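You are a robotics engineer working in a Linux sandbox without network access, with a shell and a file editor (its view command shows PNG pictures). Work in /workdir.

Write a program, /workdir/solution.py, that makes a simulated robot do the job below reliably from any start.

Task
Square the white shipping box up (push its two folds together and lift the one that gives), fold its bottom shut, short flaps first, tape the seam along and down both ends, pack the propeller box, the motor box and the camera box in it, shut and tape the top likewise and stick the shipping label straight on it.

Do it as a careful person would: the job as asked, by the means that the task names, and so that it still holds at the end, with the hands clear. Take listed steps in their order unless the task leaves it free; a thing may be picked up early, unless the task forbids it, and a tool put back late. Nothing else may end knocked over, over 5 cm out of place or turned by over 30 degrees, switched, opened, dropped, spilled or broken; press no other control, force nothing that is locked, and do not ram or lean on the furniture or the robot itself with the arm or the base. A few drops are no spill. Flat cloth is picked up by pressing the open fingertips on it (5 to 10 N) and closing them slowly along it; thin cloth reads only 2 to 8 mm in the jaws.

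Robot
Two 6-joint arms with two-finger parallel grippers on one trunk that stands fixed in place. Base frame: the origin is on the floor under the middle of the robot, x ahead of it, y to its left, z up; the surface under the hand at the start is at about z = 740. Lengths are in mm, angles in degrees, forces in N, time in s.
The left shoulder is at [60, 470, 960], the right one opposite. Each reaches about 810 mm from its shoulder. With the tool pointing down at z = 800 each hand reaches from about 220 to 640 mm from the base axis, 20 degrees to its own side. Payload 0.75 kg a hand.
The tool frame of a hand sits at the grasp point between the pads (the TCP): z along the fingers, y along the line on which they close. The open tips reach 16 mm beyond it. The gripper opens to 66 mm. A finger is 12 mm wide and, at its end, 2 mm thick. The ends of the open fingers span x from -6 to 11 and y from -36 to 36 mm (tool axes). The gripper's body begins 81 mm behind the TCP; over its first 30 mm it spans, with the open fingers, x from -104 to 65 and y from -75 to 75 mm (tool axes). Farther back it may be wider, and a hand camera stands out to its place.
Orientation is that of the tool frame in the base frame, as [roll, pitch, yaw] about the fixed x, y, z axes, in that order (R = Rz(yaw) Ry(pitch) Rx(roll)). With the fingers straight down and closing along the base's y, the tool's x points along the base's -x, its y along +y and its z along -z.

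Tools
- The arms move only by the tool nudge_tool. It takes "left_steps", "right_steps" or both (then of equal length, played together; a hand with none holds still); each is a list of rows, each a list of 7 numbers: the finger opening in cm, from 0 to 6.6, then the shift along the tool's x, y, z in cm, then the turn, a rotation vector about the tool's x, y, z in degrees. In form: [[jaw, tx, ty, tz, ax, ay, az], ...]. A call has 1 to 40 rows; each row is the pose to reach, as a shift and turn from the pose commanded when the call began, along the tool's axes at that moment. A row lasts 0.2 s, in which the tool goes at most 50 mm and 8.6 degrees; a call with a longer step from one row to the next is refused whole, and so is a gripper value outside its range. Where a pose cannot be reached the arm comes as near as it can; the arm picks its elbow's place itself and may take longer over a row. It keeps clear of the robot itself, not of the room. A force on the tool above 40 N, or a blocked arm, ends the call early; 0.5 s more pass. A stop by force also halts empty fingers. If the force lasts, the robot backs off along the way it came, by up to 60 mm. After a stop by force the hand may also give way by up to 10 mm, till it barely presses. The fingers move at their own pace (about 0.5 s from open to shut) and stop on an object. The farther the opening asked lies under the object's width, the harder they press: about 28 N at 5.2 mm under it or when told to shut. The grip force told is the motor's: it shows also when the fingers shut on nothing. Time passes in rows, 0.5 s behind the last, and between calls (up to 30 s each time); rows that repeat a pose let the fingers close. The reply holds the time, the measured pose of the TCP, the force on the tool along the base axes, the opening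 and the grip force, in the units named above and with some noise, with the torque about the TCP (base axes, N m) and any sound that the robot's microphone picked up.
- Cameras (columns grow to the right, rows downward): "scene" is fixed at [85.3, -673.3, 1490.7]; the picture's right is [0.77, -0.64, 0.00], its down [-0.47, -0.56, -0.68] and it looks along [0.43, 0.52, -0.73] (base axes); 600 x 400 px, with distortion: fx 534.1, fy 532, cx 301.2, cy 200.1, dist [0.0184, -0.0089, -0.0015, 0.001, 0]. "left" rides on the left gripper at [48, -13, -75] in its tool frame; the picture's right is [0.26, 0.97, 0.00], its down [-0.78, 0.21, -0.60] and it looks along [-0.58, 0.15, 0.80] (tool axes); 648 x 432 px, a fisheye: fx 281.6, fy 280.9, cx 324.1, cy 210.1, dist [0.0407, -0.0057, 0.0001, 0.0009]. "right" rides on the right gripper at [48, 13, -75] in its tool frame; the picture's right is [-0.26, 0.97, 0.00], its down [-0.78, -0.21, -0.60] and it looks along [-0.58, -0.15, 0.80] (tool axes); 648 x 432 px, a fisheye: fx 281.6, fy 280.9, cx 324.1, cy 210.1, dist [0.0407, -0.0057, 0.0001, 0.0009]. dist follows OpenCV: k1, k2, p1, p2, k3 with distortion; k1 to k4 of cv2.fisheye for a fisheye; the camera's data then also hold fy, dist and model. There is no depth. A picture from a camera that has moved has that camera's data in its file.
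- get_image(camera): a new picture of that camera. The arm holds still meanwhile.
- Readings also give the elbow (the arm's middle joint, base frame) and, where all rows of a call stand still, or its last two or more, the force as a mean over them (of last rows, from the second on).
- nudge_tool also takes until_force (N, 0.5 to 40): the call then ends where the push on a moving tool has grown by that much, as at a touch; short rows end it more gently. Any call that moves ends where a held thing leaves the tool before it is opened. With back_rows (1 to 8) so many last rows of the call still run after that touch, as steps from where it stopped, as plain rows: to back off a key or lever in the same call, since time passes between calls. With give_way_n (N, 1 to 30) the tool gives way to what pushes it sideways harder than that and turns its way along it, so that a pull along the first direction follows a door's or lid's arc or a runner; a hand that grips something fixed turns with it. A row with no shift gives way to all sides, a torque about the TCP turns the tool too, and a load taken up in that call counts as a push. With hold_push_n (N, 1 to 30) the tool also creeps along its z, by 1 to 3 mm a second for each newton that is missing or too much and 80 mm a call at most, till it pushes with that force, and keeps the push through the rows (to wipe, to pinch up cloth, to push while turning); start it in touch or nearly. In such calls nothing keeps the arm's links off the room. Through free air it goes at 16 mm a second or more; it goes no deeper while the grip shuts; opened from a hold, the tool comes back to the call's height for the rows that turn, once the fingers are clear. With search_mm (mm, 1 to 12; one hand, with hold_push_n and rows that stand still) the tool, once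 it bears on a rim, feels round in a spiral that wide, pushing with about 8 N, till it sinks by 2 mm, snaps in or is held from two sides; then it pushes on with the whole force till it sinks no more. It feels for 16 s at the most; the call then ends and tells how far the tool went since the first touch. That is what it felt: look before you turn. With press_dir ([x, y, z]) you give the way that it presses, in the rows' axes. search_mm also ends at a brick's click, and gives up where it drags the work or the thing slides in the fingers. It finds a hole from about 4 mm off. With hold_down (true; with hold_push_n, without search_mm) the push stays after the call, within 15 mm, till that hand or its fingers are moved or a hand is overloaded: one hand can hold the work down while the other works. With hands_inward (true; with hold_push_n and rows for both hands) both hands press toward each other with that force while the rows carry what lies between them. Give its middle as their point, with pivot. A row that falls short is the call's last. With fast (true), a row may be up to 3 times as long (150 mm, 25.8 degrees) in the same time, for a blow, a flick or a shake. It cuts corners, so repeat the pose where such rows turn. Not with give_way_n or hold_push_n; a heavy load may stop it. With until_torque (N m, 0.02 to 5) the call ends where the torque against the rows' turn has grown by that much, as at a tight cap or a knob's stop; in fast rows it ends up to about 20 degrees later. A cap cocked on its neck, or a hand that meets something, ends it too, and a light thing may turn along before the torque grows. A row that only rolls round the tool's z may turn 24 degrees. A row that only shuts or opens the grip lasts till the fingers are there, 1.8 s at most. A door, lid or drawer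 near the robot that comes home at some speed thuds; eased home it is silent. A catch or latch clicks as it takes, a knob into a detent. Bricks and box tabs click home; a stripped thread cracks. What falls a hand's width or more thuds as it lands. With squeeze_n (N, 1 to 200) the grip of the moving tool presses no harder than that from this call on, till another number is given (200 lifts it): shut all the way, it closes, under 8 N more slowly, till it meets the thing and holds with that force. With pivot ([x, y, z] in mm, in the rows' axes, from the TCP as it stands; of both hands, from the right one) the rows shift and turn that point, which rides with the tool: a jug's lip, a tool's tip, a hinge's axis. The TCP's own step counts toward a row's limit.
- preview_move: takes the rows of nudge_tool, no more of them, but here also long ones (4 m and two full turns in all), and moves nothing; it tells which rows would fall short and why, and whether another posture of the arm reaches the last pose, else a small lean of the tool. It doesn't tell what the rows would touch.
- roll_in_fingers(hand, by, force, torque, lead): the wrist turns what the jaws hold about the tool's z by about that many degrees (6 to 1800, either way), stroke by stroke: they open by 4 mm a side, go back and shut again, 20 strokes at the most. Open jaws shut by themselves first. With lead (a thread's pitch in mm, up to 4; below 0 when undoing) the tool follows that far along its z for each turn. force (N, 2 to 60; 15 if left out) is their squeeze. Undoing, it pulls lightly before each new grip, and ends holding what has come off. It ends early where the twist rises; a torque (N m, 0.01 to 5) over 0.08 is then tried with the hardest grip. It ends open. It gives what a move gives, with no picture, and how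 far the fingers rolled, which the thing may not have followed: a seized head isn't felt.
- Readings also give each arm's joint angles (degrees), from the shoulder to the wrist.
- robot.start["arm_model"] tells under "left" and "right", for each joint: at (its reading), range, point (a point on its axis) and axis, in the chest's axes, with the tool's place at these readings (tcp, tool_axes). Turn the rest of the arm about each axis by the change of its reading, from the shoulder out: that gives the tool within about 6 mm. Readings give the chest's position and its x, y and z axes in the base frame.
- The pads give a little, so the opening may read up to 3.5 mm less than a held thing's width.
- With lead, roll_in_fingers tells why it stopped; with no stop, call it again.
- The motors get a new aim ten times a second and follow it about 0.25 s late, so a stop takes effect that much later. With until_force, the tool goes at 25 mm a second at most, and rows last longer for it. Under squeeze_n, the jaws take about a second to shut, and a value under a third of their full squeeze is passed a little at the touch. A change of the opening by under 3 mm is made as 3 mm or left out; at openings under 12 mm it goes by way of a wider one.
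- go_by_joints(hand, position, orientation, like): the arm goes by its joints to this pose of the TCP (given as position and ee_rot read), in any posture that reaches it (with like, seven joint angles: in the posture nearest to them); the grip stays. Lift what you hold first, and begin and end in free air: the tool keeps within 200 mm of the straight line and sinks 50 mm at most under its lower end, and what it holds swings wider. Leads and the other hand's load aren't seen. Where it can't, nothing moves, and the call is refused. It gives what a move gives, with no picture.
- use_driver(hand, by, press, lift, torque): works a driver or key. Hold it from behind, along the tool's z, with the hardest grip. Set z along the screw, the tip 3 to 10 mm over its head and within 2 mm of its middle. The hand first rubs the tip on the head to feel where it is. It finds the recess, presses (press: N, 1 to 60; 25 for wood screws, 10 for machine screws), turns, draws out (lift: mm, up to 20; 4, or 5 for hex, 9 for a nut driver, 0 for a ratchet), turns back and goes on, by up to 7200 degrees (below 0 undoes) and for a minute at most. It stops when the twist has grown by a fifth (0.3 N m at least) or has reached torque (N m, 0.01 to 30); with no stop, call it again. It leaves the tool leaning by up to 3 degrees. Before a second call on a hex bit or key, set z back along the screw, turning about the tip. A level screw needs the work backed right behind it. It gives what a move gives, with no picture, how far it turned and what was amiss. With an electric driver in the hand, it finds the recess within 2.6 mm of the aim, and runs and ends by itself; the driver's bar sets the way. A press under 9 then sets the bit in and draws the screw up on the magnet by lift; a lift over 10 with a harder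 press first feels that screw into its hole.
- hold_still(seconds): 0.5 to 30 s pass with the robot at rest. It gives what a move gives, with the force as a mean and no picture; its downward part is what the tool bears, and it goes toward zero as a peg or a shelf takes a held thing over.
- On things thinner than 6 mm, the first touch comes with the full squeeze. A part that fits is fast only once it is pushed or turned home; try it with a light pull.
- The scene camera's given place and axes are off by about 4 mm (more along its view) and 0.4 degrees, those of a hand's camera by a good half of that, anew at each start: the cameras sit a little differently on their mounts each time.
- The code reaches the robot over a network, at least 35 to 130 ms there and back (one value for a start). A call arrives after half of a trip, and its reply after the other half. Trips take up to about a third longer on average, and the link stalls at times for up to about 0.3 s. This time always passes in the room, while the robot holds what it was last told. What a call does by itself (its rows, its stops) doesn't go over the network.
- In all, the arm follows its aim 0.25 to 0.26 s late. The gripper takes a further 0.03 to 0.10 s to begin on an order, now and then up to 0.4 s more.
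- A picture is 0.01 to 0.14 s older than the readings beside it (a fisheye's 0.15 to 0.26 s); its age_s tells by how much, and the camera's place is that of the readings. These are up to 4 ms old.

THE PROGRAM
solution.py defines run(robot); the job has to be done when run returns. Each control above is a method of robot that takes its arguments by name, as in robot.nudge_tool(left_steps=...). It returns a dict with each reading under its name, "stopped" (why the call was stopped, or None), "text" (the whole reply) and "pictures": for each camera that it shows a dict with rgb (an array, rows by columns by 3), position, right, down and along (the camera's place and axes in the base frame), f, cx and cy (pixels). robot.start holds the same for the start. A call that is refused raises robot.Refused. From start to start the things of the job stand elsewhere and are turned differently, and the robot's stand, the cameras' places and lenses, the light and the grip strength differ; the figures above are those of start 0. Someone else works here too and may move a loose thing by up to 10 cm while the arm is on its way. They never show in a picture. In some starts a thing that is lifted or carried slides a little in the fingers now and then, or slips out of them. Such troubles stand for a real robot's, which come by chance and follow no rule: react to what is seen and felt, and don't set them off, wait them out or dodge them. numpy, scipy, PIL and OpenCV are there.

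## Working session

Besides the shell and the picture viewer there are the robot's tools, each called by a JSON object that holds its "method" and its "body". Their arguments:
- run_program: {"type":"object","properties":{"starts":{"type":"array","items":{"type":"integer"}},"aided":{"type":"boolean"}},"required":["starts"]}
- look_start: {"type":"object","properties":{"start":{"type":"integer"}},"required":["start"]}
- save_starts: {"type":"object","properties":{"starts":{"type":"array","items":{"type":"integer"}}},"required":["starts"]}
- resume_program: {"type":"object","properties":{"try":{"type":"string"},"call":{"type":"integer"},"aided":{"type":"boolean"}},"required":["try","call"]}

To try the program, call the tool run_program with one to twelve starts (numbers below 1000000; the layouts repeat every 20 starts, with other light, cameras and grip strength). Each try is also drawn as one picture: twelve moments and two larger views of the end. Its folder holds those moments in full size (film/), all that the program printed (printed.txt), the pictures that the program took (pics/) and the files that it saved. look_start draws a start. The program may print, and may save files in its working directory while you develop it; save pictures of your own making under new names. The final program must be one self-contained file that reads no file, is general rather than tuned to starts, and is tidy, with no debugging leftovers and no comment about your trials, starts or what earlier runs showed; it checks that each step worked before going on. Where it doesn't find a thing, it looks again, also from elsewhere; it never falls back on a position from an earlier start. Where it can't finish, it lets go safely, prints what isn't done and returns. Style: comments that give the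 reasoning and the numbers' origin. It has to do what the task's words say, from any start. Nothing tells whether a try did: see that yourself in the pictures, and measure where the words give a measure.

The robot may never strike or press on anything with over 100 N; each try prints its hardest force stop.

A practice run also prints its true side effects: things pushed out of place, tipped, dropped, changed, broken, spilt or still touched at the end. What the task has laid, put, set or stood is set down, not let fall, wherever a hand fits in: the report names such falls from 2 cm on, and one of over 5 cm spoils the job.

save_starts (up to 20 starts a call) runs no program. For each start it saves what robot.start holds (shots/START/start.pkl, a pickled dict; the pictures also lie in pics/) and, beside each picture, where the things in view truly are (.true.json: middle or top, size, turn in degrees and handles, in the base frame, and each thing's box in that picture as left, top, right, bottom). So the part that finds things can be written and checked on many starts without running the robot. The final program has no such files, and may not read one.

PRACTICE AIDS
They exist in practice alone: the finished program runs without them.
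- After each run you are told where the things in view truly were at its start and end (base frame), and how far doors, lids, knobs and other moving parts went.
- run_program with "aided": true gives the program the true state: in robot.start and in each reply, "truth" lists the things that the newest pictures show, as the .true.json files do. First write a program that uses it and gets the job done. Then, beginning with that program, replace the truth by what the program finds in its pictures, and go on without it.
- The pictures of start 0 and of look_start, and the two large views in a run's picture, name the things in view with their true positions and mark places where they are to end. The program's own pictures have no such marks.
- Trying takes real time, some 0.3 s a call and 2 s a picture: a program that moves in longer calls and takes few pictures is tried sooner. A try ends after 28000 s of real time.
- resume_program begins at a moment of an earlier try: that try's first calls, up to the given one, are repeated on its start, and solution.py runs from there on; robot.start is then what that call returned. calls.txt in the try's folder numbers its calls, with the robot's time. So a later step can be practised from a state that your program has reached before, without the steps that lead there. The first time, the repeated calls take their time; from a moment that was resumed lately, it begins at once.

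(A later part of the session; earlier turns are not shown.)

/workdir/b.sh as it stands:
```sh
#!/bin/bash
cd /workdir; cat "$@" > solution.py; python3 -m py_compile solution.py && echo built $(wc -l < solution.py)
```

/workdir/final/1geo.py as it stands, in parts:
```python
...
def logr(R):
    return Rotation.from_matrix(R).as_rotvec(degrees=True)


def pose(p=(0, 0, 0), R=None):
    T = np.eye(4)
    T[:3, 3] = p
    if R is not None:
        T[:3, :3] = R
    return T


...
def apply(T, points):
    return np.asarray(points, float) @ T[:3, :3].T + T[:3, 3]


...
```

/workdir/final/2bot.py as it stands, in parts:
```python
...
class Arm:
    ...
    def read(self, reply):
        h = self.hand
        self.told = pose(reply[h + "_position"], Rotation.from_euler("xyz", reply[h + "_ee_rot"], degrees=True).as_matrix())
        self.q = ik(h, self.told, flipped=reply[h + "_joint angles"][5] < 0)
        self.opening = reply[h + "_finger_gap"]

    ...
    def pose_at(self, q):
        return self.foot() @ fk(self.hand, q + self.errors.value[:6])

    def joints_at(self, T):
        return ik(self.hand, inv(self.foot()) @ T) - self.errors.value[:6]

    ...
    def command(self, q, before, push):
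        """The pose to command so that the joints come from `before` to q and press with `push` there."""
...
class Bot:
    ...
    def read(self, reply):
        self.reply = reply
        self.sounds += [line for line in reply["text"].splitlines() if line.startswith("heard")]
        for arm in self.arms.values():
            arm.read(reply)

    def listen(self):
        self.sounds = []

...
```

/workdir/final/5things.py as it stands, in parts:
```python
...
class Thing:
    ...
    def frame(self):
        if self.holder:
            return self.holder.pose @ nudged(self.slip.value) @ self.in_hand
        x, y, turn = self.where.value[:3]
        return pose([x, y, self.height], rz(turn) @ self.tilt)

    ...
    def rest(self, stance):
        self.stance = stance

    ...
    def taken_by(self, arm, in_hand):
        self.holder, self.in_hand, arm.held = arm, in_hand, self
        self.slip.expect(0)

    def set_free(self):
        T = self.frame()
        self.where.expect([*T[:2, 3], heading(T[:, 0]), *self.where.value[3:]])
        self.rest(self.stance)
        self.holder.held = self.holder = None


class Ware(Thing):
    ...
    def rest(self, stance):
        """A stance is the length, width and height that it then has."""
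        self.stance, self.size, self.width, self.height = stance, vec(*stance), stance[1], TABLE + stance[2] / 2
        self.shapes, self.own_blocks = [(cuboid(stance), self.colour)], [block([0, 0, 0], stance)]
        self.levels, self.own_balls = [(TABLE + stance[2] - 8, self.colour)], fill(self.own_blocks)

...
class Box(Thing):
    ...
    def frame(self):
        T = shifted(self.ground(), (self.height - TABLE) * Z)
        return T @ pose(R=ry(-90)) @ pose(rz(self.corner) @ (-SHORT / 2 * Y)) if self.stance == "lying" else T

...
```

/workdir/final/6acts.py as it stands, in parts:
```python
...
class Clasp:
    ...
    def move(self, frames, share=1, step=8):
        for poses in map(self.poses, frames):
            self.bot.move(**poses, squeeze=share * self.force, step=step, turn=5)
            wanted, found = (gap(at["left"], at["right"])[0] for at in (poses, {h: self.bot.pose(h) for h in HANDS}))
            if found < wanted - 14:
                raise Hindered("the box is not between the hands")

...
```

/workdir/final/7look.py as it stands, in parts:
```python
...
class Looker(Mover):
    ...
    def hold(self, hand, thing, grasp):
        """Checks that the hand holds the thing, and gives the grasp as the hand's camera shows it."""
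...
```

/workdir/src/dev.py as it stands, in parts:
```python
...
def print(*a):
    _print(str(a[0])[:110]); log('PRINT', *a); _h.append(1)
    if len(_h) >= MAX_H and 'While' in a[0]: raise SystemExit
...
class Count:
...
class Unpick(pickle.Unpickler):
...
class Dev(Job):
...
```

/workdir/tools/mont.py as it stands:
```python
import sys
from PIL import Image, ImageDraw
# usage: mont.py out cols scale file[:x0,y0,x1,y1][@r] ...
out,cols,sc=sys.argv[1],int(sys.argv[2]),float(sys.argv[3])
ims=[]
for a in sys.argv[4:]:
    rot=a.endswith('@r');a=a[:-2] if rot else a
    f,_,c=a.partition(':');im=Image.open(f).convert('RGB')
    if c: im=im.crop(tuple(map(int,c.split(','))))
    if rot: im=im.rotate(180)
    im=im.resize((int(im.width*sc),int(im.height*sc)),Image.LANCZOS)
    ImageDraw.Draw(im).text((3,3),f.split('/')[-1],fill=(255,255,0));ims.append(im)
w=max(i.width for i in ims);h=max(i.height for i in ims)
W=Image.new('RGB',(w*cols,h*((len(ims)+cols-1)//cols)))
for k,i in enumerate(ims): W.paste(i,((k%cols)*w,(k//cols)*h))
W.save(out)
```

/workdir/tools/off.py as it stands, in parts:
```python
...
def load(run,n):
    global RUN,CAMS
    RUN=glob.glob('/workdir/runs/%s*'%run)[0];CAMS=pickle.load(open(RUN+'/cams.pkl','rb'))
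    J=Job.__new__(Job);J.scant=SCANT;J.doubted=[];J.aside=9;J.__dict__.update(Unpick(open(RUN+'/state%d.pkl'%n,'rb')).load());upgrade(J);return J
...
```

```bash
cd /workdir && grep -E "^==|bottom flap|'white shipping box'," runs/182_start219/printed.txt | grep -E "^==|scene" | grep -v -E "(left|right) bottom" | sed -E "s/'handles.*'now'/ now/" | cut -c1-230; ls runs/182_start219/pics; rm -f v/m.png; python3 tools/mont.py v/m.png 3 0.9 $(ls runs/182_start219/pics/*.png | tail -9)
```

```text
== start [324.6, 2.0, 938.5] 39.1 [466.5, -58.0, 1089.2] [-152.0, 27.6, -102.2] [-8.9, 4.6, 23.9] [23.3, 7.1, 0.7] []
   scene {'name': 'white shipping box', 'centre': [376.0, -106.0, 867.0], 'yaw': -28.0, 'tilt': 90, 'foot_top_z': [815.0, 919.0]}
   scene {'name': 'white shipping box front bottom flap', 'centre': [393.0, -72.0, 918.0],  now: 90.3, 'shut_open': [90.0, 0.0]}
   scene {'name': 'white shipping box back bottom flap', 'centre': [434.0, -6.0, 918.0],  now: 90.3, 'shut_open': [90.0, 0.0]}
== lifted [321.8, 8.1, 943.4] 40.3 [457.6, -52.3, 1095.7] [-152.7, 29.1, -102.8] [-5.2, 5.5, 0.9] [15.7, 9.5, 3.9] []
   scene {'name': 'white shipping box', 'centre': [367.0, -96.0, 869.0], 'yaw': -28.0, 'tilt': 89, 'foot_top_z': [814.0, 925.0]}
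   scene {'name': 'white shipping box front bottom flap', 'centre': [382.0, -62.0, 923.0],  now: 86.3, 'shut_open': [90.0, 0.0]}
   scene {'name': 'white shipping box back bottom flap', 'centre': [423.0, 4.0, 924.0],  now: 85.5, 'shut_open': [90.0, 0.0]}
== high [327.5, 5.7, 994.9] 65.9 [442.4, -39.3, 1093.9] [-156.2, 31.0, -105.1] [-0.4, -0.7, -5.4] [8.5, 10.7, 0.4] []
   scene {'name': 'white shipping box', 'centre': [304.0, -60.0, 866.0], 'yaw': -29.0, 'tilt': 90, 'foot_top_z': [816.0, 917.0]}
   scene {'name': 'white shipping box front bottom flap', 'centre': [319.0, -34.0, 940.0],  now: 53.2, 'shut_open': [90.0, 0.0]}
   scene {'name': 'white shipping box back bottom flap', 'centre': [366.0, 46.0, 940.0],  now: 53.2, 'shut_open': [90.0, 0.0]}
423_left.json
423_left.png
424_right.json
424_right.png
425_scene.json
425_scene.png
427_left.json
427_left.png
428_right.json
428_right.png
429_scene.json
429_scene.png
431_left.json
431_left.png
432_right.json
432_right.png
433_scene.json
433_scene.png
```

View /workdir/v/m.png

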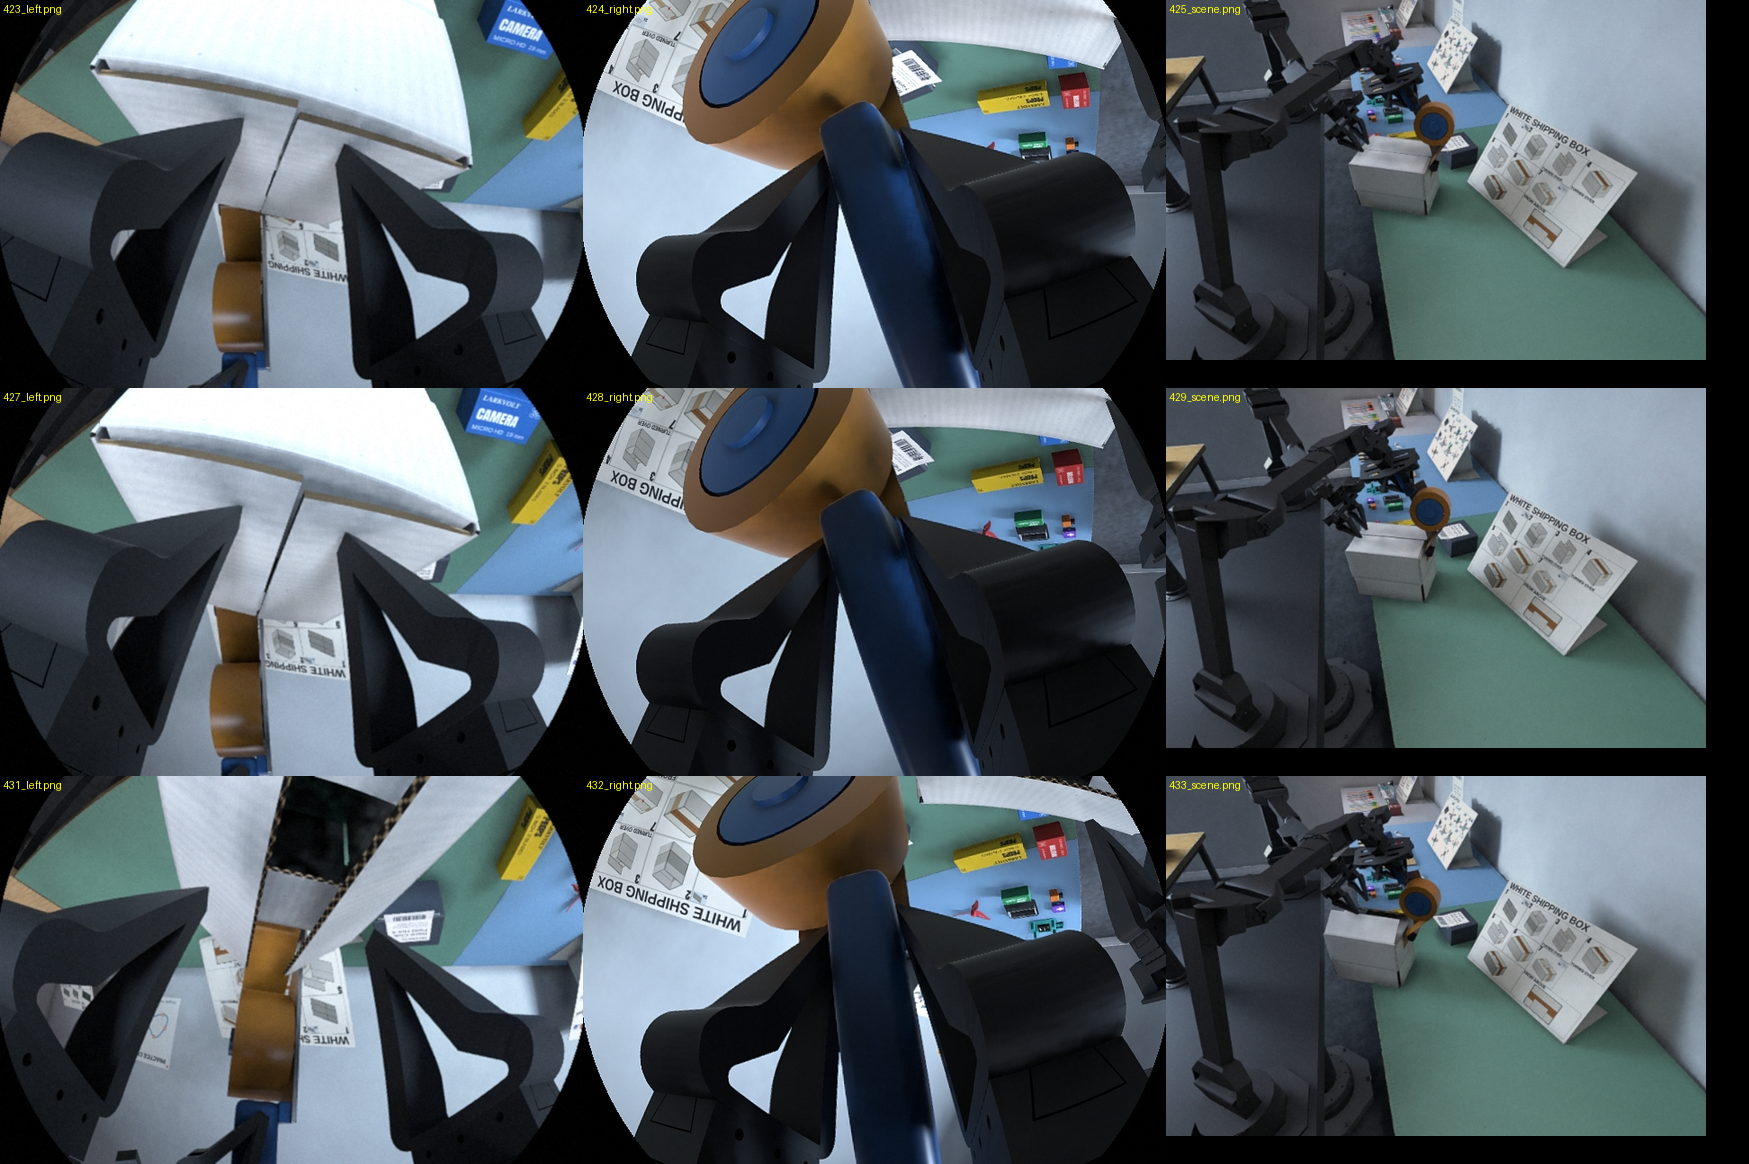

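```bash
cd /workdir && grep -E "^==|gun" runs/182_start219/printed.txt | cut -c1-230; python3 - <<'E'
import json
for n in ("386_right","397_right","421_right"):
    print(n, json.load(open(f"runs/180_start219/pics/{n}.json")))
E
grep -n "STEP" runs/181_start219/printed.txt | cut -c1-150; cat r.sh; cat tools/lg.sh; ls dev* 2>/dev/null
```

```text
== start [324.6, 2.0, 938.5] 39.1 [466.5, -58.0, 1089.2] [-152.0, 27.6, -102.2] [-8.9, 4.6, 23.9] [23.3, 7.1, 0.7] []
   left {'name': 'blue tape gun', 'centre': [500.0, -78.0, 1059.0], 'yaw': -41.0, 'tilt': 78, 'foot_top_z': [893.0, 1225.0], 'handles': [[448.0, -41.0, 1129.0]]}
   right {'name': 'blue tape gun', 'centre': [500.0, -78.0, 1059.0], 'yaw': -41.0, 'tilt': 78, 'foot_top_z': [893.0, 1225.0], 'handles': [[447.0, -41.0, 1129.0]]}
   scene {'name': 'blue tape gun', 'centre': [500.0, -78.0, 1059.0], 'yaw': -41.0, 'tilt': 78, 'foot_top_z': [893.0, 1225.0], 'handles': [[447.0, -41.0, 1129.0]]}
== lifted [321.8, 8.1, 943.4] 40.3 [457.6, -52.3, 1095.7] [-152.7, 29.1, -102.8] [-5.2, 5.5, 0.9] [15.7, 9.5, 3.9] []
   left {'name': 'blue tape gun', 'centre': [491.0, -72.0, 1065.0], 'yaw': -40.0, 'tilt': 79, 'foot_top_z': [898.0, 1232.0], 'handles': [[439.0, -36.0, 1136.0]]}
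   right {'name': 'blue tape gun', 'centre': [491.0, -72.0, 1065.0], 'yaw': -40.0, 'tilt': 79, 'foot_top_z': [898.0, 1232.0], 'handles': [[439.0, -36.0, 1136.0]]}
   scene {'name': 'blue tape gun', 'centre': [491.0, -72.0, 1065.0], 'yaw': -40.0, 'tilt': 79, 'foot_top_z': [898.0, 1232.0], 'handles': [[439.0, -36.0, 1136.0]]}
== high [327.5, 5.7, 994.9] 65.9 [442.4, -39.3, 1093.9] [-156.2, 31.0, -105.1] [-0.4, -0.7, -5.4] [8.5, 10.7, 0.4] []
   left {'name': 'blue tape gun', 'centre': [471.0, -57.0, 1054.0], 'yaw': -29.0, 'tilt': 90, 'foot_top_z': [889.0, 1219.0], 'handles': [[431.0, -35.0, 1138.0]]}
   right {'name': 'blue tape gun', 'centre': [471.0, -57.0, 1054.0], 'yaw': -29.0, 'tilt': 90, 'foot_top_z': [889.0, 1219.0], 'handles': [[431.0, -35.0, 1138.0]]}
   scene {'name': 'blue tape gun', 'centre': [471.0, -57.0, 1054.0], 'yaw': -29.0, 'tilt': 90, 'foot_top_z': [889.0, 1219.0], 'handles': [[431.0, -35.0, 1138.0]]}
386_right {'position': [531.3, -717.6, 1030.1], 'right': [-0.0377, -0.9935, 0.1071], 'down': [-0.6048, 0.108, 0.789], 'along': [-0.7955, -0.035, -0.6049], 'f': 281.6, 'cx': 324.1, 'cy': 210.1, 'fy': 280.9, 'dist': [0.0407, -0.0057, 0.0001, 0.0009], 'model': 'fisheye', 'age_s': 0.178}
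397_right {'position': [560.2, -204.8, 1072.6], 'right': [-0.7291, 0.6198, 0.2902], 'down': [0.4139, 0.0617, 0.9082], 'along': [0.545, 0.7823, -0.3016], 'f': 281.6, 'cx': 324.1, 'cy': 210.1, 'fy': 280.9, 'dist': [0.0407, -0.0057, 0.0001, 0.0009], 'model': 'fisheye', 'age_s': 0.178}
421_right {'position': [96.8, 17.0, 1165.6], 'right': [-0.428, 0.5353, -0.7282], 'down': [-0.4186, 0.5967, 0.6847], 'along': [0.801, 0.5979, -0.0313], 'f': 281.6, 'cx': 324.1, 'cy': 210.1, 'fy': 280.9, 'dist': [0.0407, -0.0057, 0.0001, 0.0009], 'model': 'fisheye', 'age_s': 0.171}
#!/bin/bash
# r.sh [run call [stop_at]]: dev build
cd /workdir; : > /tmp/r.py
[ -n "$1" ] && [ "$1" != - ] && echo "RESUME = ('$(basename $(ls -d runs/$1*|head -1))', $2)" >> /tmp/r.py
[ -n "$3" ] && echo "STOP_AT = \"$3\"" >> /tmp/r.py
./b.sh final/*.py src/dev.py /tmp/r.py $EXTRA
#!/bin/bash
# lg.sh run_start from to : compact log between call numbers
f=$(ls -d /workdir/runs/$1* | head -1)/out.txt
sed -E 's/ +/ /g; s/\(the readings are.*//; s/; the commanded pose.*//; s/ (BB|FB|LB|RB|BW|RW)=[0-9]+//g; s/ t=[0-9]+//; s/the force on the tool passed its limit//' $f | awk -v a=${2:-0} -v b=${3:-9999} '{ if ($1 ~ /^[0-9]+$/) n=$1; else if ($1=="STEP"||$1=="call") n=$2; if ($2 ~ /^(left|right)$/) n=m; m=n; if (n+0>=a && n+0<=b) print }' | cut -c1-${W:-170}
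```

```bash
cd /workdir && cat src/dev.py; grep -n "STEP" runs/181_start219/out.txt | cut -c1-120 | head -12
```

```text
# ---- development only
import pickle, time, traceback
np.set_printoptions(precision=1, suppress=True, linewidth=220)
_out = open('out.txt', 'w'); _print = print
def log(*a): _print(*a, file=_out, flush=True)
MAX_H = 7; _h = []
def print(*a):
    _print(str(a[0])[:110]); log('PRINT', *a); _h.append(1)
    if len(_h) >= MAX_H and 'While' in a[0]: raise SystemExit
RESUME = None; VERB = False
TRUE = {'shipping box': 'white shipping box', 'tape gun': 'blue tape gun'}
class Count:
    def __init__(s, r): s.r = r; s.start = r.start; s.n = 0; s.Refused = r.Refused; s.truth = {}; s.heard = []; s.t = 0
    def __getattr__(s, k):
        f = getattr(s.r, k)
        def g(**kw):
            s.n += 1
            try: r = f(**kw)
            except s.Refused as e: log('  call', s.n, k, 'REFUSED', str(e)[:150]); raise
            s.t = r.get('t', s.t)
            if k == 'get_image':
                for x in r.get('truth') or []: s.truth[x['name']] = dict(x, n=s.n)
                return r
            extra = [l for l in r.get('text', '').split('\n') if l and not l.startswith(('t:', 'left_', 'right_', 'chest', 'left joints', 'right joints', 'stopped in')) and 'stops so far' not in l]
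            s.heard += ['%d:%s' % (s.n, l[7:30]) for l in extra if l.startswith('heard')]; extra = [l for l in extra if not l.startswith('heard')]
            if r.get('stopped') or extra: log('  call', s.n, 'STOP', (r.get('stopped') or '')[:100], [e[:120] for e in extra])
            return r
        return g
class Pick(pickle.Pickler):
    def persistent_id(s, o):
        if isinstance(o, Count): return 'robot'
        if isinstance(o, type) and globals().get(o.__name__) is o: return o.__name__
class Unpick(pickle.Unpickler):
    def persistent_load(s, k): return None if k == 'robot' else globals()[k]
_share = share
def share(shots, points, colour, outward=None, unseen=0):
    v = _share(shots, points, colour, outward, unseen)
    if colour == MAT or v < 0.9: log('    share', colour, len(points), '%.2f' % v)
    return v
class Dev(Job):
    def views(s, targets, *a):
        shots = super().views(targets, *a)
        if a:
            rim = s.box.rim()
            log('    tape', *[''.join('.+#'[int(2.99 * _share(shots, apply(rim, [(x, side * 113.5, z) for x in (-9, 0, 9)]), TAPE, side * rim[:3, 1]))] for z in range(-2, -75, -5)) for side in (-1, 1)],
                ''.join('.+#'[int(2.99 * _share(shots, apply(rim, [(x, y, CARD) for x in (-9, 9)]), TAPE, Z))] for y in range(-108, 109, 6)),
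                'facing', *['%.2f' % (unit(x.frames()[0][:3, 3] - t) @ rim[:3, 1]) for x, t in zip(shots[1:], targets)])
        return shots
    def n(s): return s.robot.n
    def shoot(s, camera):
        shot = super().shoot(camera); shot.n = s.n(); shot.camera = camera
        s.__dict__.setdefault('cams', {})[s.n()] = (camera, shot.frames()[0], np.vstack([true_balls(a, a.q, a.opening) for a in s.arms.values()])); return shot
    def tell(s, thing):
        tr = s.robot.truth; fresh = lambda k: tr[k] if k in tr and tr[k]['n'] > s.n() - 4 else None
        if thing is s.box:
            a = ' '.join(''.join(w[0] for w in k.replace('white shipping ', '').split()[1:3]).upper() + '=%.0f' % v['now'] for k, v in sorted(tr.items()) if 'now' in v and fresh(k) and abs(v['now']) > 3)
            t = fresh('white shipping box'); off = ''
            if t:
                W = [T @ [CARD / 2, 0, 0, 1] for T in thing.frames()[6::3]]
                d = min((w[:3] - t['centre'] for w in W), key=np.linalg.norm); off = 'off %s yaw %s tilt %s' % (d, t.get('yaw'), t.get('tilt'))
            return '%s %s fl %s met %.2f | %s %s' % (thing.stance, thing.where.value, thing.flaps.value.round(), thing.met, off, a)
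        t = fresh(next((k for k in tr if thing.name in k and (thing.name != 'label' or k.endswith('label'))), ''))
        T = thing.frame()
        return '%s %s %s %.1f met %.2f | %s' % (thing.name, (str(thing.stance) + str(thing.where.value[3:])) if thing.stances and (thing.stance != list(thing.stances)[0] or thing is s.gun and not thing.rests_on('plate')) else '', T[:3, 3], heading(T[:, 0]), thing.met, 'off %s yaw %s tilt %s' % (T[:3, 3] - t['centre'], t.get('yaw'), t.get('tilt')) if t else '')
    def look(s, thing, *g):
        shots = super().look(thing, *g)
        log('  ', s.n(), 'look', s.tell(thing)); s.dump(); return shots
    def arrive(s, thing, **poses):
        r = super().arrive(thing, **poses)
        if thing is not s.box and VERB: log('  ', s.n(), 'arrive', s.tell(thing))
        return r
    def hold(s, hand, thing, grasp):
        r = super().hold(hand, thing, grasp); D = inv(grasp) @ r
        if VERB or thing.met < 0.5 or (np.array(gap(grasp, r)) > [5, 5]).any(): log('  ', s.n(), 'hold', s.tell(thing), 'moved', D[:3, 3], logr(D[:3, :3]))
        return r
    def do(s, action, thing, *args, touching=()):
        b = s.best(-200, s.space([thing, *touching]), action, thing, *args); n = s.n()
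        log(' ', n, action.__name__, thing.name[:6], *(['room %.0f' % b.room, b.way] if b else ['NO ROOM']), *[a.where.value for a in args if isinstance(a, Box)])
        if b and b.room < 4: why(s, s.space([thing, *touching]), action, thing, *args, *b.way, top=2, print=lambda *a: log('     ', *a))
        try: super().do(action, thing, *args, touching=touching)
        finally:
            if s.robot.heard: log('    heard', ' '.join(s.robot.heard)); s.robot.heard = []
    def dump(s): pickle.dump(s.__dict__.get('cams'), open('cams.pkl', 'wb'))
    def attempt(s, name, act):
        with open('state%d.pkl' % s.n(), 'wb') as f: Pick(f).dump(s.__dict__)
        log('STEP', s.n(), name, 't=%.0f cpu=%.0f' % (s.robot.t, time.process_time()))
        if name == STOP_AT: raise SystemExit
        return super().attempt(name, act)
    def take_over(s):
        if not (RESUME and s.n() == RESUME[1]): super().take_over()
    def work(s):
        if RESUME: s.gun_home = s.home
        super().work()
    def survey(s):
        if RESUME: return
        super().survey()
        log('  survey', *['%.2f' % t.met for t in s.things[:6]], s.box.where.value, *[s.arms[h].errors.value[:6] for h in HANDS])
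STOP_AT = None
exec(open('/workdir/tools/why.py').read())
def run(robot):
    if not RESUME: pickle.dump({k: v if k != 'pictures' else {c: {a: b for a, b in p.items() if a != 'rgb'} for c, p in v.items()} for k, v in robot.start.items()}, open('start.pkl', 'wb'))
    job = Dev.__new__(Dev) if RESUME else Dev(Count(robot))
    if RESUME:
        d = Unpick(open('/workdir/runs/%s/state%d.pkl' % RESUME, 'rb')).load(); d['robot'] = Count(robot); job.__dict__.update(dict(sounds=[], scant=SCANT, doubted=[], aside=9, pinch=22, fold_tried=False), **d); job.robot.n = RESUME[1]
        for a in job.arms.values(): a.jaw_sent = a.jaw
        Dev.home = job.gun_home; upgrade(job)
    try: job.run()
    except SystemExit: pass
    except Exception: log(traceback.format_exc())
    job.dump(); log('END', job.n(), 't=%.0f cpu=%.0f' % (job.robot.t, time.process_time()))
def upgrade(job):
    for t in [job.gun, job.gun_home]:
        if len(t.where.value) == 3:
            t.where = Unknown([60, 60, 30, .01, .01, .01], [*t.where.value, 0, 0, 0]); [t.__dict__.pop(k, 0) for k in ('tilt', 'height', 'levels')]; t.rest(t.stance or 'plate')
    for t in [*job.things, *job.wares, job.label, job.gun_home]: t.__dict__.setdefault('lost', False)
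    for w in job.wares:
        if w.stance is None: w.__dict__.update({k: v for k, v in Ware(w.name, tuple(int(x) for x in w.size), w.shapes[0][1], w.slot).__dict__.items() if k in ('colour', 'stances', 'stance')})
2:STEP 51 lay the tape gun ready t=94 cpu=9
8:STEP 80 open the flat box t=135 cpu=10
19:STEP 187 stand the box bottom up t=302 cpu=16
22:STEP 204 square the box t=340 cpu=18
25:STEP 227 square the box t=383 cpu=21
30:STEP 267 fold the bottom's short flaps t=452 cpu=23
35:STEP 305 fold the bottom's long flaps t=531 cpu=42
40:STEP 354 tape the bottom t=627 cpu=60
47:STEP 445 turn the box over t=786 cpu=65
51:STEP 481 bend the long top flaps out t=844 cpu=67
59:STEP 541 pack the propeller box t=935 cpu=75
64:STEP 572 pack the motor box t=981 cpu=77
```

```bash
cd /workdir && cat tools/off.py | head -40; W=170 tools/lg.sh 181_start219 354 445; EXTRA="" ./r.sh; cat > /tmp/a.py <<'E'
exec(open('/workdir/tools/off.py').read())
job=load('181_start219',354)
arm=job.arms['right']; gun=job.gun
box=job.box.at(415,-39,-28); rim=box.rim(); print('rim',rim[:3,3])
def roller(y,z,pitch): return rim @ pose([0, y, z], np.column_stack([-Z, -Y, -X]) @ rz(pitch)) @ pose(-gun.tip) @ GUN_GRASP
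for r in ((-150,-42,-10),(-116,0,-5),(-120,16,8),(-110,16,15),(-105,12,17),(-62,12,20)):
    T=roller(*r); print(r,T[:3,3], 'told', fk('right',arm.joints_at(T))[:3,3], arm.joints_at(T))
for p,e in (([466.5,-58,1089.2],[-152,27.6,-102.2]),([442.4,-39.3,1093.9],[-156.2,31,-105.1])):
    told=pose(p,Rotation.from_euler('xyz',e,degrees=True).as_matrix()); q=ik('right',told); T=arm.pose_at(q)
    G=T@inv(GUN_GRASP); print('true hand',T[:3,3],q,'roller',apply(inv(rim)@G,gun.tip), apply(G,gun.tip), 'handle', apply(G,[-89,-17,0]), 'x',G[:3,0],'z',G[:3,2])
E
python3 /tmp/a.py
```

```text
"""offline view of a run: J=load(run,state); shot(n); draw(shots,things)"""
import sys,pickle,glob,json,os
from PIL import Image,ImageDraw
for f in sorted(glob.glob('/workdir/final/[1-9]*.py')): exec(compile(open(f).read(),f,'exec'))
np.set_printoptions(suppress=True,linewidth=200,precision=1)
class Unpick(pickle.Unpickler):
    def persistent_load(s,k): return None if k=='robot' else globals()[k]
def load(run,n):
    global RUN,CAMS
    RUN=glob.glob('/workdir/runs/%s*'%run)[0];CAMS=pickle.load(open(RUN+'/cams.pkl','rb'))
    J=Job.__new__(Job);J.scant=SCANT;J.doubted=[];J.aside=9;J.__dict__.update(Unpick(open(RUN+'/state%d.pkl'%n,'rb')).load());upgrade(J);return J
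def shot(n):
    cam,T,*B=CAMS[n];P=sorted((p for p in glob.glob(RUN+'/pics/*.png') if '/000_' not in p),key=lambda p:int(p.split('/')[-1].split('_')[0]));f=P[sorted(CAMS).index(n)-len(CAMS)][:-4];assert f.endswith(cam),(f,cam);pic=json.load(open(f+'.json'));pic['rgb']=np.array(Image.open(f+'.png').convert('RGB'))
    pic.setdefault('model','pinhole')
    s=Shot(pic,lambda:T,[],B[0] if B else np.array([[0,0,-9000,1.]]));s.n=n;return s
PAL=np.array([(0,110,0),(255,255,255),(255,255,0),(255,0,0),(0,0,255),(255,140,0),(90,90,90),(0,0,0),(140,80,20)],np.uint8)
def draw(shots,things,others=(),kinds=True,cols=None,reach=3,out='/workdir/v/m.png',crop=None):
    rows=[]
    for s in shots:
        im=s.rgb.copy();pts=[]
        for t,(solid,P,N,off) in edge_matches(s,things,others,reach).items():
            for p,o in zip(s.pixels(P),off):
                if np.isfinite(p).all(): cv2.circle(im,(int(round(p[0])),int(round(p[1]))),1,(0,255,255) if abs(o)<1.5 else (255,0,255),-1);pts.append(p)
        ims=[im]+([PAL[s.kind]] if kinds else [])
        if crop and pts:
            c=np.clip(np.mean(pts,axis=0),crop/2,np.array(im.shape[1::-1])-crop/2).astype(int);ims=[i[c[1]-crop//2:c[1]+crop//2,c[0]-crop//2:c[0]+crop//2] for i in ims]
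        else: ims=[np.pad(i,((0,432-i.shape[0]),(0,648-i.shape[1]),(0,0))) for i in ims]
        ims[0]=cv2.putText(np.ascontiguousarray(ims[0]),str(s.n),(3,14),0,0.5,(255,255,0));rows.append(np.hstack(ims))
    cols=cols or 1;rows+=[rows[0]*0]*(-len(rows)%cols)
    Image.fromarray(np.vstack([np.hstack(rows[k:k+cols]) for k in range(0,len(rows),cols)])).save(out)
exec(open('/workdir/tools/why.py').read())
def upgrade(job):
    for t in [job.gun, job.gun_home]:
        if len(t.where.value) == 3:
            t.where = Unknown([60, 60, 30, .01, .01, .01], [*t.where.value, 0, 0, 0]); [t.__dict__.pop(k, 0) for k in ('tilt', 'height', 'levels')]; t.rest(t.stance or 'plate')
    for t in [*job.things, *job.wares, job.label, job.gun_home]: t.__dict__.setdefault('lost', False)
    for w in job.wares:
        if w.stance is None: w.__dict__.update({k: v for k, v in Ware(w.name, tuple(int(x) for x in w.size), w.shapes[0][1], w.slot).__dict__.items() if k in ('colour', 'stances', 'stance')})
 354 look on flaps [418.2 -39.5 62.2 88.6] fl [86. 86. 46. 46.] met 0.72 | off [-1.2 0.5 -0.5] yaw -28.0 tilt 90 LW=89
STEP 354 tape the bottom cpu=60
 354 pick tape g room 28 ()
 366 tape shippi room 17 (66, 0)
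 heard 389:rip 391:rip, rip 392:rip 395:rip 399:rip, rip, rip, rip 400:rip 408:rip 409:rip 410:rip 414:snap
 415 put tape g room 28 ()
 435 look on flaps [417.7 -40.3 63. 87.9] fl [90. 90. 91. 90.] met 0.75 | off [-0.5 0.5 -0.5] yaw -27.0 tilt 90 LW=88
 tape +##########.... ###########.... ##################################### facing 0.67 -0.39
STEP 445 turn the box over cpu=65
 445 flip shippi room 14 (50, -30)
 share (5, 2, 8) 54 0.00
built 2686
rim [415. -39. 916.]
(-150, -42, -10) [ 312.  -228.5 1044.7] told [ 313.4 -222.9 1050.1] [ 68.7  -7.2 112.5 -48.9  76.4 111.9]
(-116, 0, -5) [ 335.1 -185.1 1091.8] told [ 335.8 -180.  1097.1] [ 67.7   2.7  91.7 -46.8  86.9  99.7]
(-120, 16, 8) [ 352.4 -152.6 1114.6] told [ 352.3 -147.9 1119.5] [ 67.   16.6  68.6 -47.1 102.2  83.5]
(-110, 16, 15) [ 367.5 -124.  1114.4] told [ 366.7 -119.6 1119. ] [ 66.5  28.8  50.2 -49.5 111.1  73.4]
(-105, 12, 17) [ 372.9 -114.  1109.9] told [ 371.7 -109.7 1114.4] [ 66.4  33.4  43.5 -50.6 113.8  70. ]
(-62, 12, 20) [ 397.5  -67.6 1108.6] told [ 384.9  -85.8 1100.6] [ 66.   52.4  11.2 -57.6 123.6  55.1]
true hand [ 467.   -61.7 1087.4] [ 49.8  20.8  64.2 -15.   59.2 -17.5] roller [ 90.3 -32.5  -4.6] [ 479.5 -110.   911.4] handle [ 457.5  -43.1 1129.5] x [ 0.2 -0.4 -0.9] z [-0.5 -0.8  0.2]
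true hand [ 443.   -43.  1092.6] [ 52.2  19.9  64.6 -12.8  59.2 -13.1] roller [ 46.1 -20.5  -2.8] [446.1 -78.7 913.2] handle [ 435.8  -27.3 1136.3] x [ 0.2 -0.3 -0.9] z [-0.5 -0.8  0.2]
```

```bash
cd /workdir && sed -i 's/job.box.at(415,-39,-28)/job.box.at(415,-39,62)/' /tmp/a.py && cat >> /tmp/a.py <<'E'
G=roller(-62,12,20)@inv(GUN_GRASP); print('nominal gun', G[:3,3], G[:3,0], G[:3,2], 'handle', apply(G,[-89,-17,0]),'tip',apply(G,gun.tip))
# the gun in the hand in the failed try's pictures
from PIL import Image
def held(f):
    pic=json.load(open(f+'.json')); pic['rgb']=np.array(Image.open(f+'.png').convert('RGB'))
    class R:
        def get_image(s,camera): return {'pictures':{camera:pic}}
    job.robot=R(); arm.opening=21; g=job.gun; 
    if g.holder: g.set_free()
    g.rest('plate'); g.taken_by(arm,inv(GUN_GRASP))
    r=job.hold('right',g,GUN_GRASP); D=inv(GUN_GRASP)@r
    print(f[-13:], 'met %.2f'%g.met, 'grasp', r[:3,3], logr(D[:3,:3]), 'tip in rim', apply(inv(rim)@g.frame(),g.tip), 'handle',apply(g.frame(),[-89,-17,0]))
for f in ('180_start219/pics/384_right','180_start219/pics/386_right','180_start219/pics/397_right','182_start219/pics/424_right','182_start219/pics/432_right','180_start219/pics/421_right'): held('/workdir/runs/'+f)
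E
python3 /tmp/a.py; grep -E "^ ?(36[0-9]|37[0-9]|38[0-9]) " runs/180_start219/calls.txt | tr '\n' ';'; echo;  grep -E "^ ?(38[0-9]|39[0-9]) " runs/181_start219/calls.txt | tr '\n' ';'
```

```text
rim [415. -39. 916.]
(-150, -42, -10) [ 604.5 -142.  1044.7] told [ 603.6 -138.9 1042.6] [ 22.1  40.5  42.2  33.3  69.1 -41.4]
(-116, 0, -5) [ 561.1 -118.9 1091.8] told [ 560.3 -115.8 1090.1] [ 27.5  30.5  50.3  27.2  65.5 -37.7]
(-120, 16, 8) [ 528.6 -101.6 1114.6] told [ 527.7  -98.2 1114.2] [ 34.6  21.7  60.4  14.2  56.  -35.7]
(-110, 16, 15) [ 500.   -86.5 1114.4] told [ 498.9  -82.7 1114.8] [ 40.3  16.7  68.8   4.5  48.8 -31.2]
(-105, 12, 17) [ 490.   -81.1 1109.9] told [ 488.8  -77.2 1110.5] [ 42.2  15.3  71.9   1.   46.1 -29. ]
(-62, 12, 20) [ 443.6  -56.5 1108.6] told [ 442.2  -52.1 1109.8] [ 49.9  11.8  77.8  -9.8  43.3 -18.1]
true hand [ 467.   -61.7 1087.4] [ 49.8  20.8  64.2 -15.   59.2 -17.5] roller [-32.5 -90.3  -4.6] [ 479.5 -110.   911.4] handle [ 457.5  -43.1 1129.5] x [ 0.2 -0.4 -0.9] z [-0.5 -0.8  0.2]
true hand [ 443.   -43.  1092.6] [ 52.2  19.9  64.6 -12.8  59.2 -13.1] roller [-20.5 -46.1  -2.8] [446.1 -78.7 913.2] handle [ 435.8  -27.3 1136.3] x [ 0.2 -0.3 -0.9] z [-0.5 -0.8  0.2]
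nominal gun [ 471.4  -69.  1075. ] [ 0.3 -0.2 -0.9] [-0.5 -0.9  0. ] handle [ 430.4  -47.2 1152.8] tip [469.7 -68.1 928. ]
ics/384_right met 0.81 grasp [-40.5 -17.    2.8] [0.  0.4 0. ] tip in rim [-506.4 -509.  -148.6] handle [ 397.6 -733.8  768. ]
ics/386_right met 0.83 grasp [-41.7 -17.    2.5] [0.  4.6 0. ] tip in rim [-563.5 -438.6 -115.3] handle [ 442.8 -724.9 1008.5]
ics/397_right met 0.76 grasp [-43.  -17.    2.1] [0.  8.2 0. ] tip in rim [  14.8 -149.   -45.4] handle [ 613.6 -141.6 1087. ]
ics/424_right met 0.45 grasp [-42. -17.   2.] [0. 0. 0.] tip in rim [-32.9 -90.5  -4.9] handle [ 457.3  -43.2 1129.1]
ics/432_right met 0.70 grasp [-46.9 -17.   -0.4] [ 0. 10.  0.] tip in rim [  7.9 -48.8 -10.1] handle [ 431.6  -37.3 1132.4]
ics/421_right met 0.64 grasp [-48.9 -17.   -3.1] [0.  8.7 0. ] tip in rim [-36.9 127.7 103.2] handle [ 146.6   78.2 1178.3]
360 647.6 s nudge_tool;361 650.2 s nudge_tool;362 650.3 s get_image;363 651.4 s nudge_tool;364 652.2 s nudge_tool;365 653.0 s nudge_tool;366 654.0 s nudge_tool;367 654.7 s nudge_tool;368 655.5 s nudge_tool;369 656.9 s nudge_tool;370 658.3 s nudge_tool;371 659.7 s nudge_tool;372 663.1 s nudge_tool;373 665.8 s nudge_tool;374 668.2 s nudge_tool;375 669.6 s nudge_tool;376 672.4 s nudge_tool;377 674.0 s nudge_tool;378 678.0 s nudge_tool;379 679.8 s nudge_tool;380 686.0 s nudge_tool;381 690.5 s nudge_tool;382 692.0 s nudge_tool;383 697.3 s nudge_tool;384 700.0 s nudge_tool;385 700.1 s get_image;386 710.0 s nudge_tool;387 712.8 s nudge_tool;388 712.9 s get_image;389 714.7 s nudge_tool;
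380 670.2 s nudge_tool;381 672.8 s nudge_tool;382 672.9 s get_image;383 673.9 s nudge_tool;384 674.7 s nudge_tool;385 675.5 s nudge_tool;386 676.5 s nudge_tool;387 677.3 s nudge_tool;388 678.9 s nudge_tool;389 680.3 s nudge_tool;390 681.5 s nudge_tool;391 684.9 s nudge_tool;392 687.7 s nudge_tool;393 690.3 s nudge_tool;394 691.7 s nudge_tool;395 694.5 s nudge_tool;396 696.1 s nudge_tool;397 700.1 s nudge_tool;398 701.9 s nudge_tool;399 708.1 s nudge_tool;
```

```bash
cd /workdir && cat > /tmp/probe.py <<'E'

def run(robot):
    job = Dev.__new__(Dev)
    d = Unpick(open('/workdir/runs/181_start219/state354.pkl', 'rb')).load(); d['robot'] = Count(robot); job.__dict__.update(d); job.robot.n = 372
    bot = job; job.read(robot.start); gun = job.gun; arm = job.arms['right']
    rim = job.box.at(414.5, -39, 62).rim()
    grasp = pose([-43, -17, 2.1], GUN_GRASP[:3, :3] @ ry(8.2))
    gun.taken_by(arm, inv(grasp)); arm.jaw = arm.jaw_sent = 0
    def roller(y, z, pitch):
        return rim @ pose([0, y, z], np.column_stack([-Z, -Y, -X]) @ rz(pitch)) @ pose(-gun.tip) @ grasp
    def roller_at():
        return apply(inv(rim) @ bot.pose("right") @ inv(grasp), gun.tip)
    def tell(tag):
        r = bot.reply; s = list(bot.sounds); bot.listen()
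        t = {x['name']: x for x in robot.get_image(camera='right').get('truth', [])}.get('blue tape gun', {})
        _print(tag, 'roller', roller_at(), 'hand dz %.1f' % (arm.pose[2, 3] - arm.goal[2, 3]), 'dq', arm.q - arm.joints_at(arm.goal), 'F', r['right_force'], s, t.get('foot_top_z'), t.get('tilt'))
    def roll(rows):
        for y, z, pitch, push_y, push_z, step in rows:
            bot.move(right=roller(y, z, pitch), push={"right": rim[:3, :3] @ [0, push_y, push_z]}, step=step, turn=3, wait=int(abs(push_y) > 6))
            tell((y, z))
    arm.trim = np.zeros(6); arm.push = rim[:3, :3] @ [0, 8, 3]
    arm.goal = roller(-114, 0, -5); q = arm.joints_at(arm.goal)
    arm.cmd = arm.command(q, arm.joints_at(roller(-114, -4, -5.5)), arm.push)
    tell('start')
    exec(BODY_, globals(), dict(locals()))
BODY_ = '''
roll([(-120, 16, 8, 5, 0, 4), (-110, 16, 15, 2, -2, 4), (-105, 12, 17, 3, -7, 4), (-62, 12, 20, 3, -7, 5)])
'''
E
EXTRA=/tmp/probe.py ./r.sh
```

```text
built 2714
```

{"method": "resume_program", "body": {"try": "180_start219", "call": 372, "aided": true}}

```text
start 219: the program ran to its end; ended at 673 s after 9 calls; force stops 0; side effects: parcel back bottom is still touched; parcel front bottom is still touched; parcel gun is still touched; picture: runs/183_start219/film.png
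truly, at the start (base frame, mm): propeller box middle [526.0, 59.0, 755.0], turned 62.0 degrees; white shipping box inside top [444.0, -234.0, 818.0], turned -82.0 degrees; motor box middle [366.0, -2.0, 760.0], turned -138.0 degrees; camera box middle [384.0, 172.0, 757.0], turned 84.0 degrees; shipping label middle [635.0, 107.0, 815.0], turned -82.0 degrees; white shipping box left bottom flap middle [399.0, -205.0, 748.0], turned to 0.0 degrees (shut 90.0, open 0.0); white shipping box front bottom flap middle [401.0, -240.0, 742.0], turned to 0.0 degrees (shut 90.0, open 0.0); speed controller deck middle [425.0, 660.0, 752.0], turned -90.0 degrees; white shipping box left wall middle [483.0, -193.0, 748.0], turned to 2.0 degrees (shut 90.0, open 0.0); white shipping box back bottom flap middle [422.0, -389.0, 751.0], turned to 0.0 degrees (shut 90.0, open 0.0); purple flight controller middle [380.0, 550.0, 745.0], turned -90.0 degrees; gold thumb nut middle [375.0, 781.0, 747.0], turned -90.0 degrees; white shipping box back wall middle [510.0, -376.0, 751.0], turned to 178.0 degrees (shut 90.0, open 0.0); white shipping box right bottom flap middle [431.0, -423.0, 744.0], turned to -0.0 degrees (shut 90.0, open 0.0); top plate middle [483.0, 540.0, 747.0], turned -90.0 degrees; white shipping box left top flap middle [567.0, -181.0, 748.0], turned to 0.0 degrees (shut 90.0, open 0.0)
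truly, at the end (base frame, mm): white shipping box middle [375.0, -106.0, 867.0], turned -28.0 degrees; propeller box middle [493.0, 281.0, 755.0], turned -1.0 degrees; white shipping box inside top [410.0, -38.0, 912.0], turned -28.0 degrees; motor box middle [371.0, 281.0, 760.0], turned -90.0 degrees; camera box middle [384.0, 172.0, 757.0], turned 84.0 degrees; shipping label middle [636.0, 107.0, 819.0], turned -82.0 degrees; white shipping box left bottom flap middle [347.0, -7.0, 913.0], turned to 90.2 degrees (shut 90.0, open 0.0); white shipping box left wall middle [314.0, 12.0, 866.0], turned to 87.4 degrees (shut 90.0, open 0.0); blue tape gun middle [508.0, -83.0, 1035.0], turned -39.0 degrees; white shipping box front bottom flap middle [392.0, -72.0, 918.0], turned to 90.3 degrees (shut 90.0, open 0.0); white shipping box back bottom flap middle [433.0, -7.0, 918.0], turned to 90.3 degrees (shut 90.0, open 0.0); white shipping box back wall middle [452.0, 27.0, 868.0], turned to 92.6 degrees (shut 90.0, open 0.0); white shipping box right bottom flap middle [479.0, -72.0, 915.0], turned to 90.0 degrees (shut 90.0, open 0.0); white shipping box left top flap middle [316.0, 12.0, 781.0], turned to 0.2 degrees (shut 90.0, open 0.0); white shipping box front top flap middle [378.0, -103.0, 779.0], turned to 6.0 degrees (shut 90.0, open 0.0); white shipping box right wall middle [513.0, -91.0, 869.0], turned to 87.4 degrees (shut 90.0, open 0.0)
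truly, parts that move: white shipping box left bottom flap turns from 90 (shut) to 0 (open) degrees: 0 at the start, -2.3 to 153.6 on the way, 90.2 at the end; white shipping box front bottom flap turns from 90 (shut) to 0 (open) degrees: 0 at the start, -1.5 to 90.3 on the way, 90.3 at the end; white shipping box left wall turns from 90 (shut) to 0 (open) degrees: 2 at the start, 2 to 131.2 on the way, 87.4 at the end; white shipping box back bottom flap turns from 90 (shut) to 0 (open) degrees: 0 at the start, -1.5 to 90.3 on the way, 90.3 at the end; white shipping box back wall turns from 90 (shut) to 0 (open) degrees: 178 at the start, 48.8 to 178 on the way, 92.6 at the end; white shipping box right bottom flap turns from 90 (shut) to 0 (open) degrees: -0 at the start, -1 to 153 on the way, 90 at the end; white shipping box left top flap turns from 90 (shut) to 0 (open) degrees: 0 at the start, 0 to 0.3 on the way, 0.2 at the end; white shipping box right wall turns from 90 (shut) to 0 (open) degrees: 2 at the start, 2 to 131.2 on the way, 87.4 at the end
start roller [   1.4 -107.2   -8.3] hand dz -9.2 dq [ 0.6  3.3 -4.7 -0.2  2.8  1.3] F [-8.5, -13.1, -9.0] ['heard: rip, rip'] [886.0, 1195.0] 88
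(-120, 16) roller [  -0.9 -105.6  -29.9] hand dz -47.3 dq [ 0.5  6.3 -3.3  0.6  2.8  1.4] F [25.1, 14.4, 4.4] ['heard: rip'] [866.0, 1194.0] 85
(-110, 16) roller [  -4.1 -105.6  -33. ] hand dz -49.1 dq [-0.2  6.5 -3.2  0.4  2.7  0.9] F [20.8, 12.8, 2.8] [] [864.0, 1199.0] 85
(-105, 12) roller [  -5.1 -106.8  -34.1] hand dz -46.1 dq [-0.6  6.2 -3.2  0.4  2.5  0.2] F [20.7, 9.9, 5.1] [] [864.0, 1199.0] 86
(-62, 12) roller [-13.6 -95.3 -33.5] hand dz -46.6 dq [-2.9  6.7 -3.5 -0.1  2.6 -2.8] F [26.3, 6.1, 3.3] [] [869.0, 1200.0] 87
```

```bash
cd /workdir; rm -f v/m.png; P=runs/180_start214/pics; ls $P | grep png | awk -F_ '$1>640 && $1<720' | tr '\n' ' '; python3 tools/mont.py v/m.png 3 0.95 $P/692_scene.png $P/717_scene.png $P/718_left.png $P/719_right.png $P/784_left.png $P/785_right.png
```

```text
646_scene.png 647_left.png 648_right.png 652_left.png 653_right.png 654_scene.png 668_scene.png 669_left.png 670_right.png 675_right.png 677_right.png 685_right.png 687_right.png 688_right.png 691_left.png 692_scene.png 712_scene.png 713_left.png 714_right.png 717_scene.png 718_left.png 719_right.png 
```

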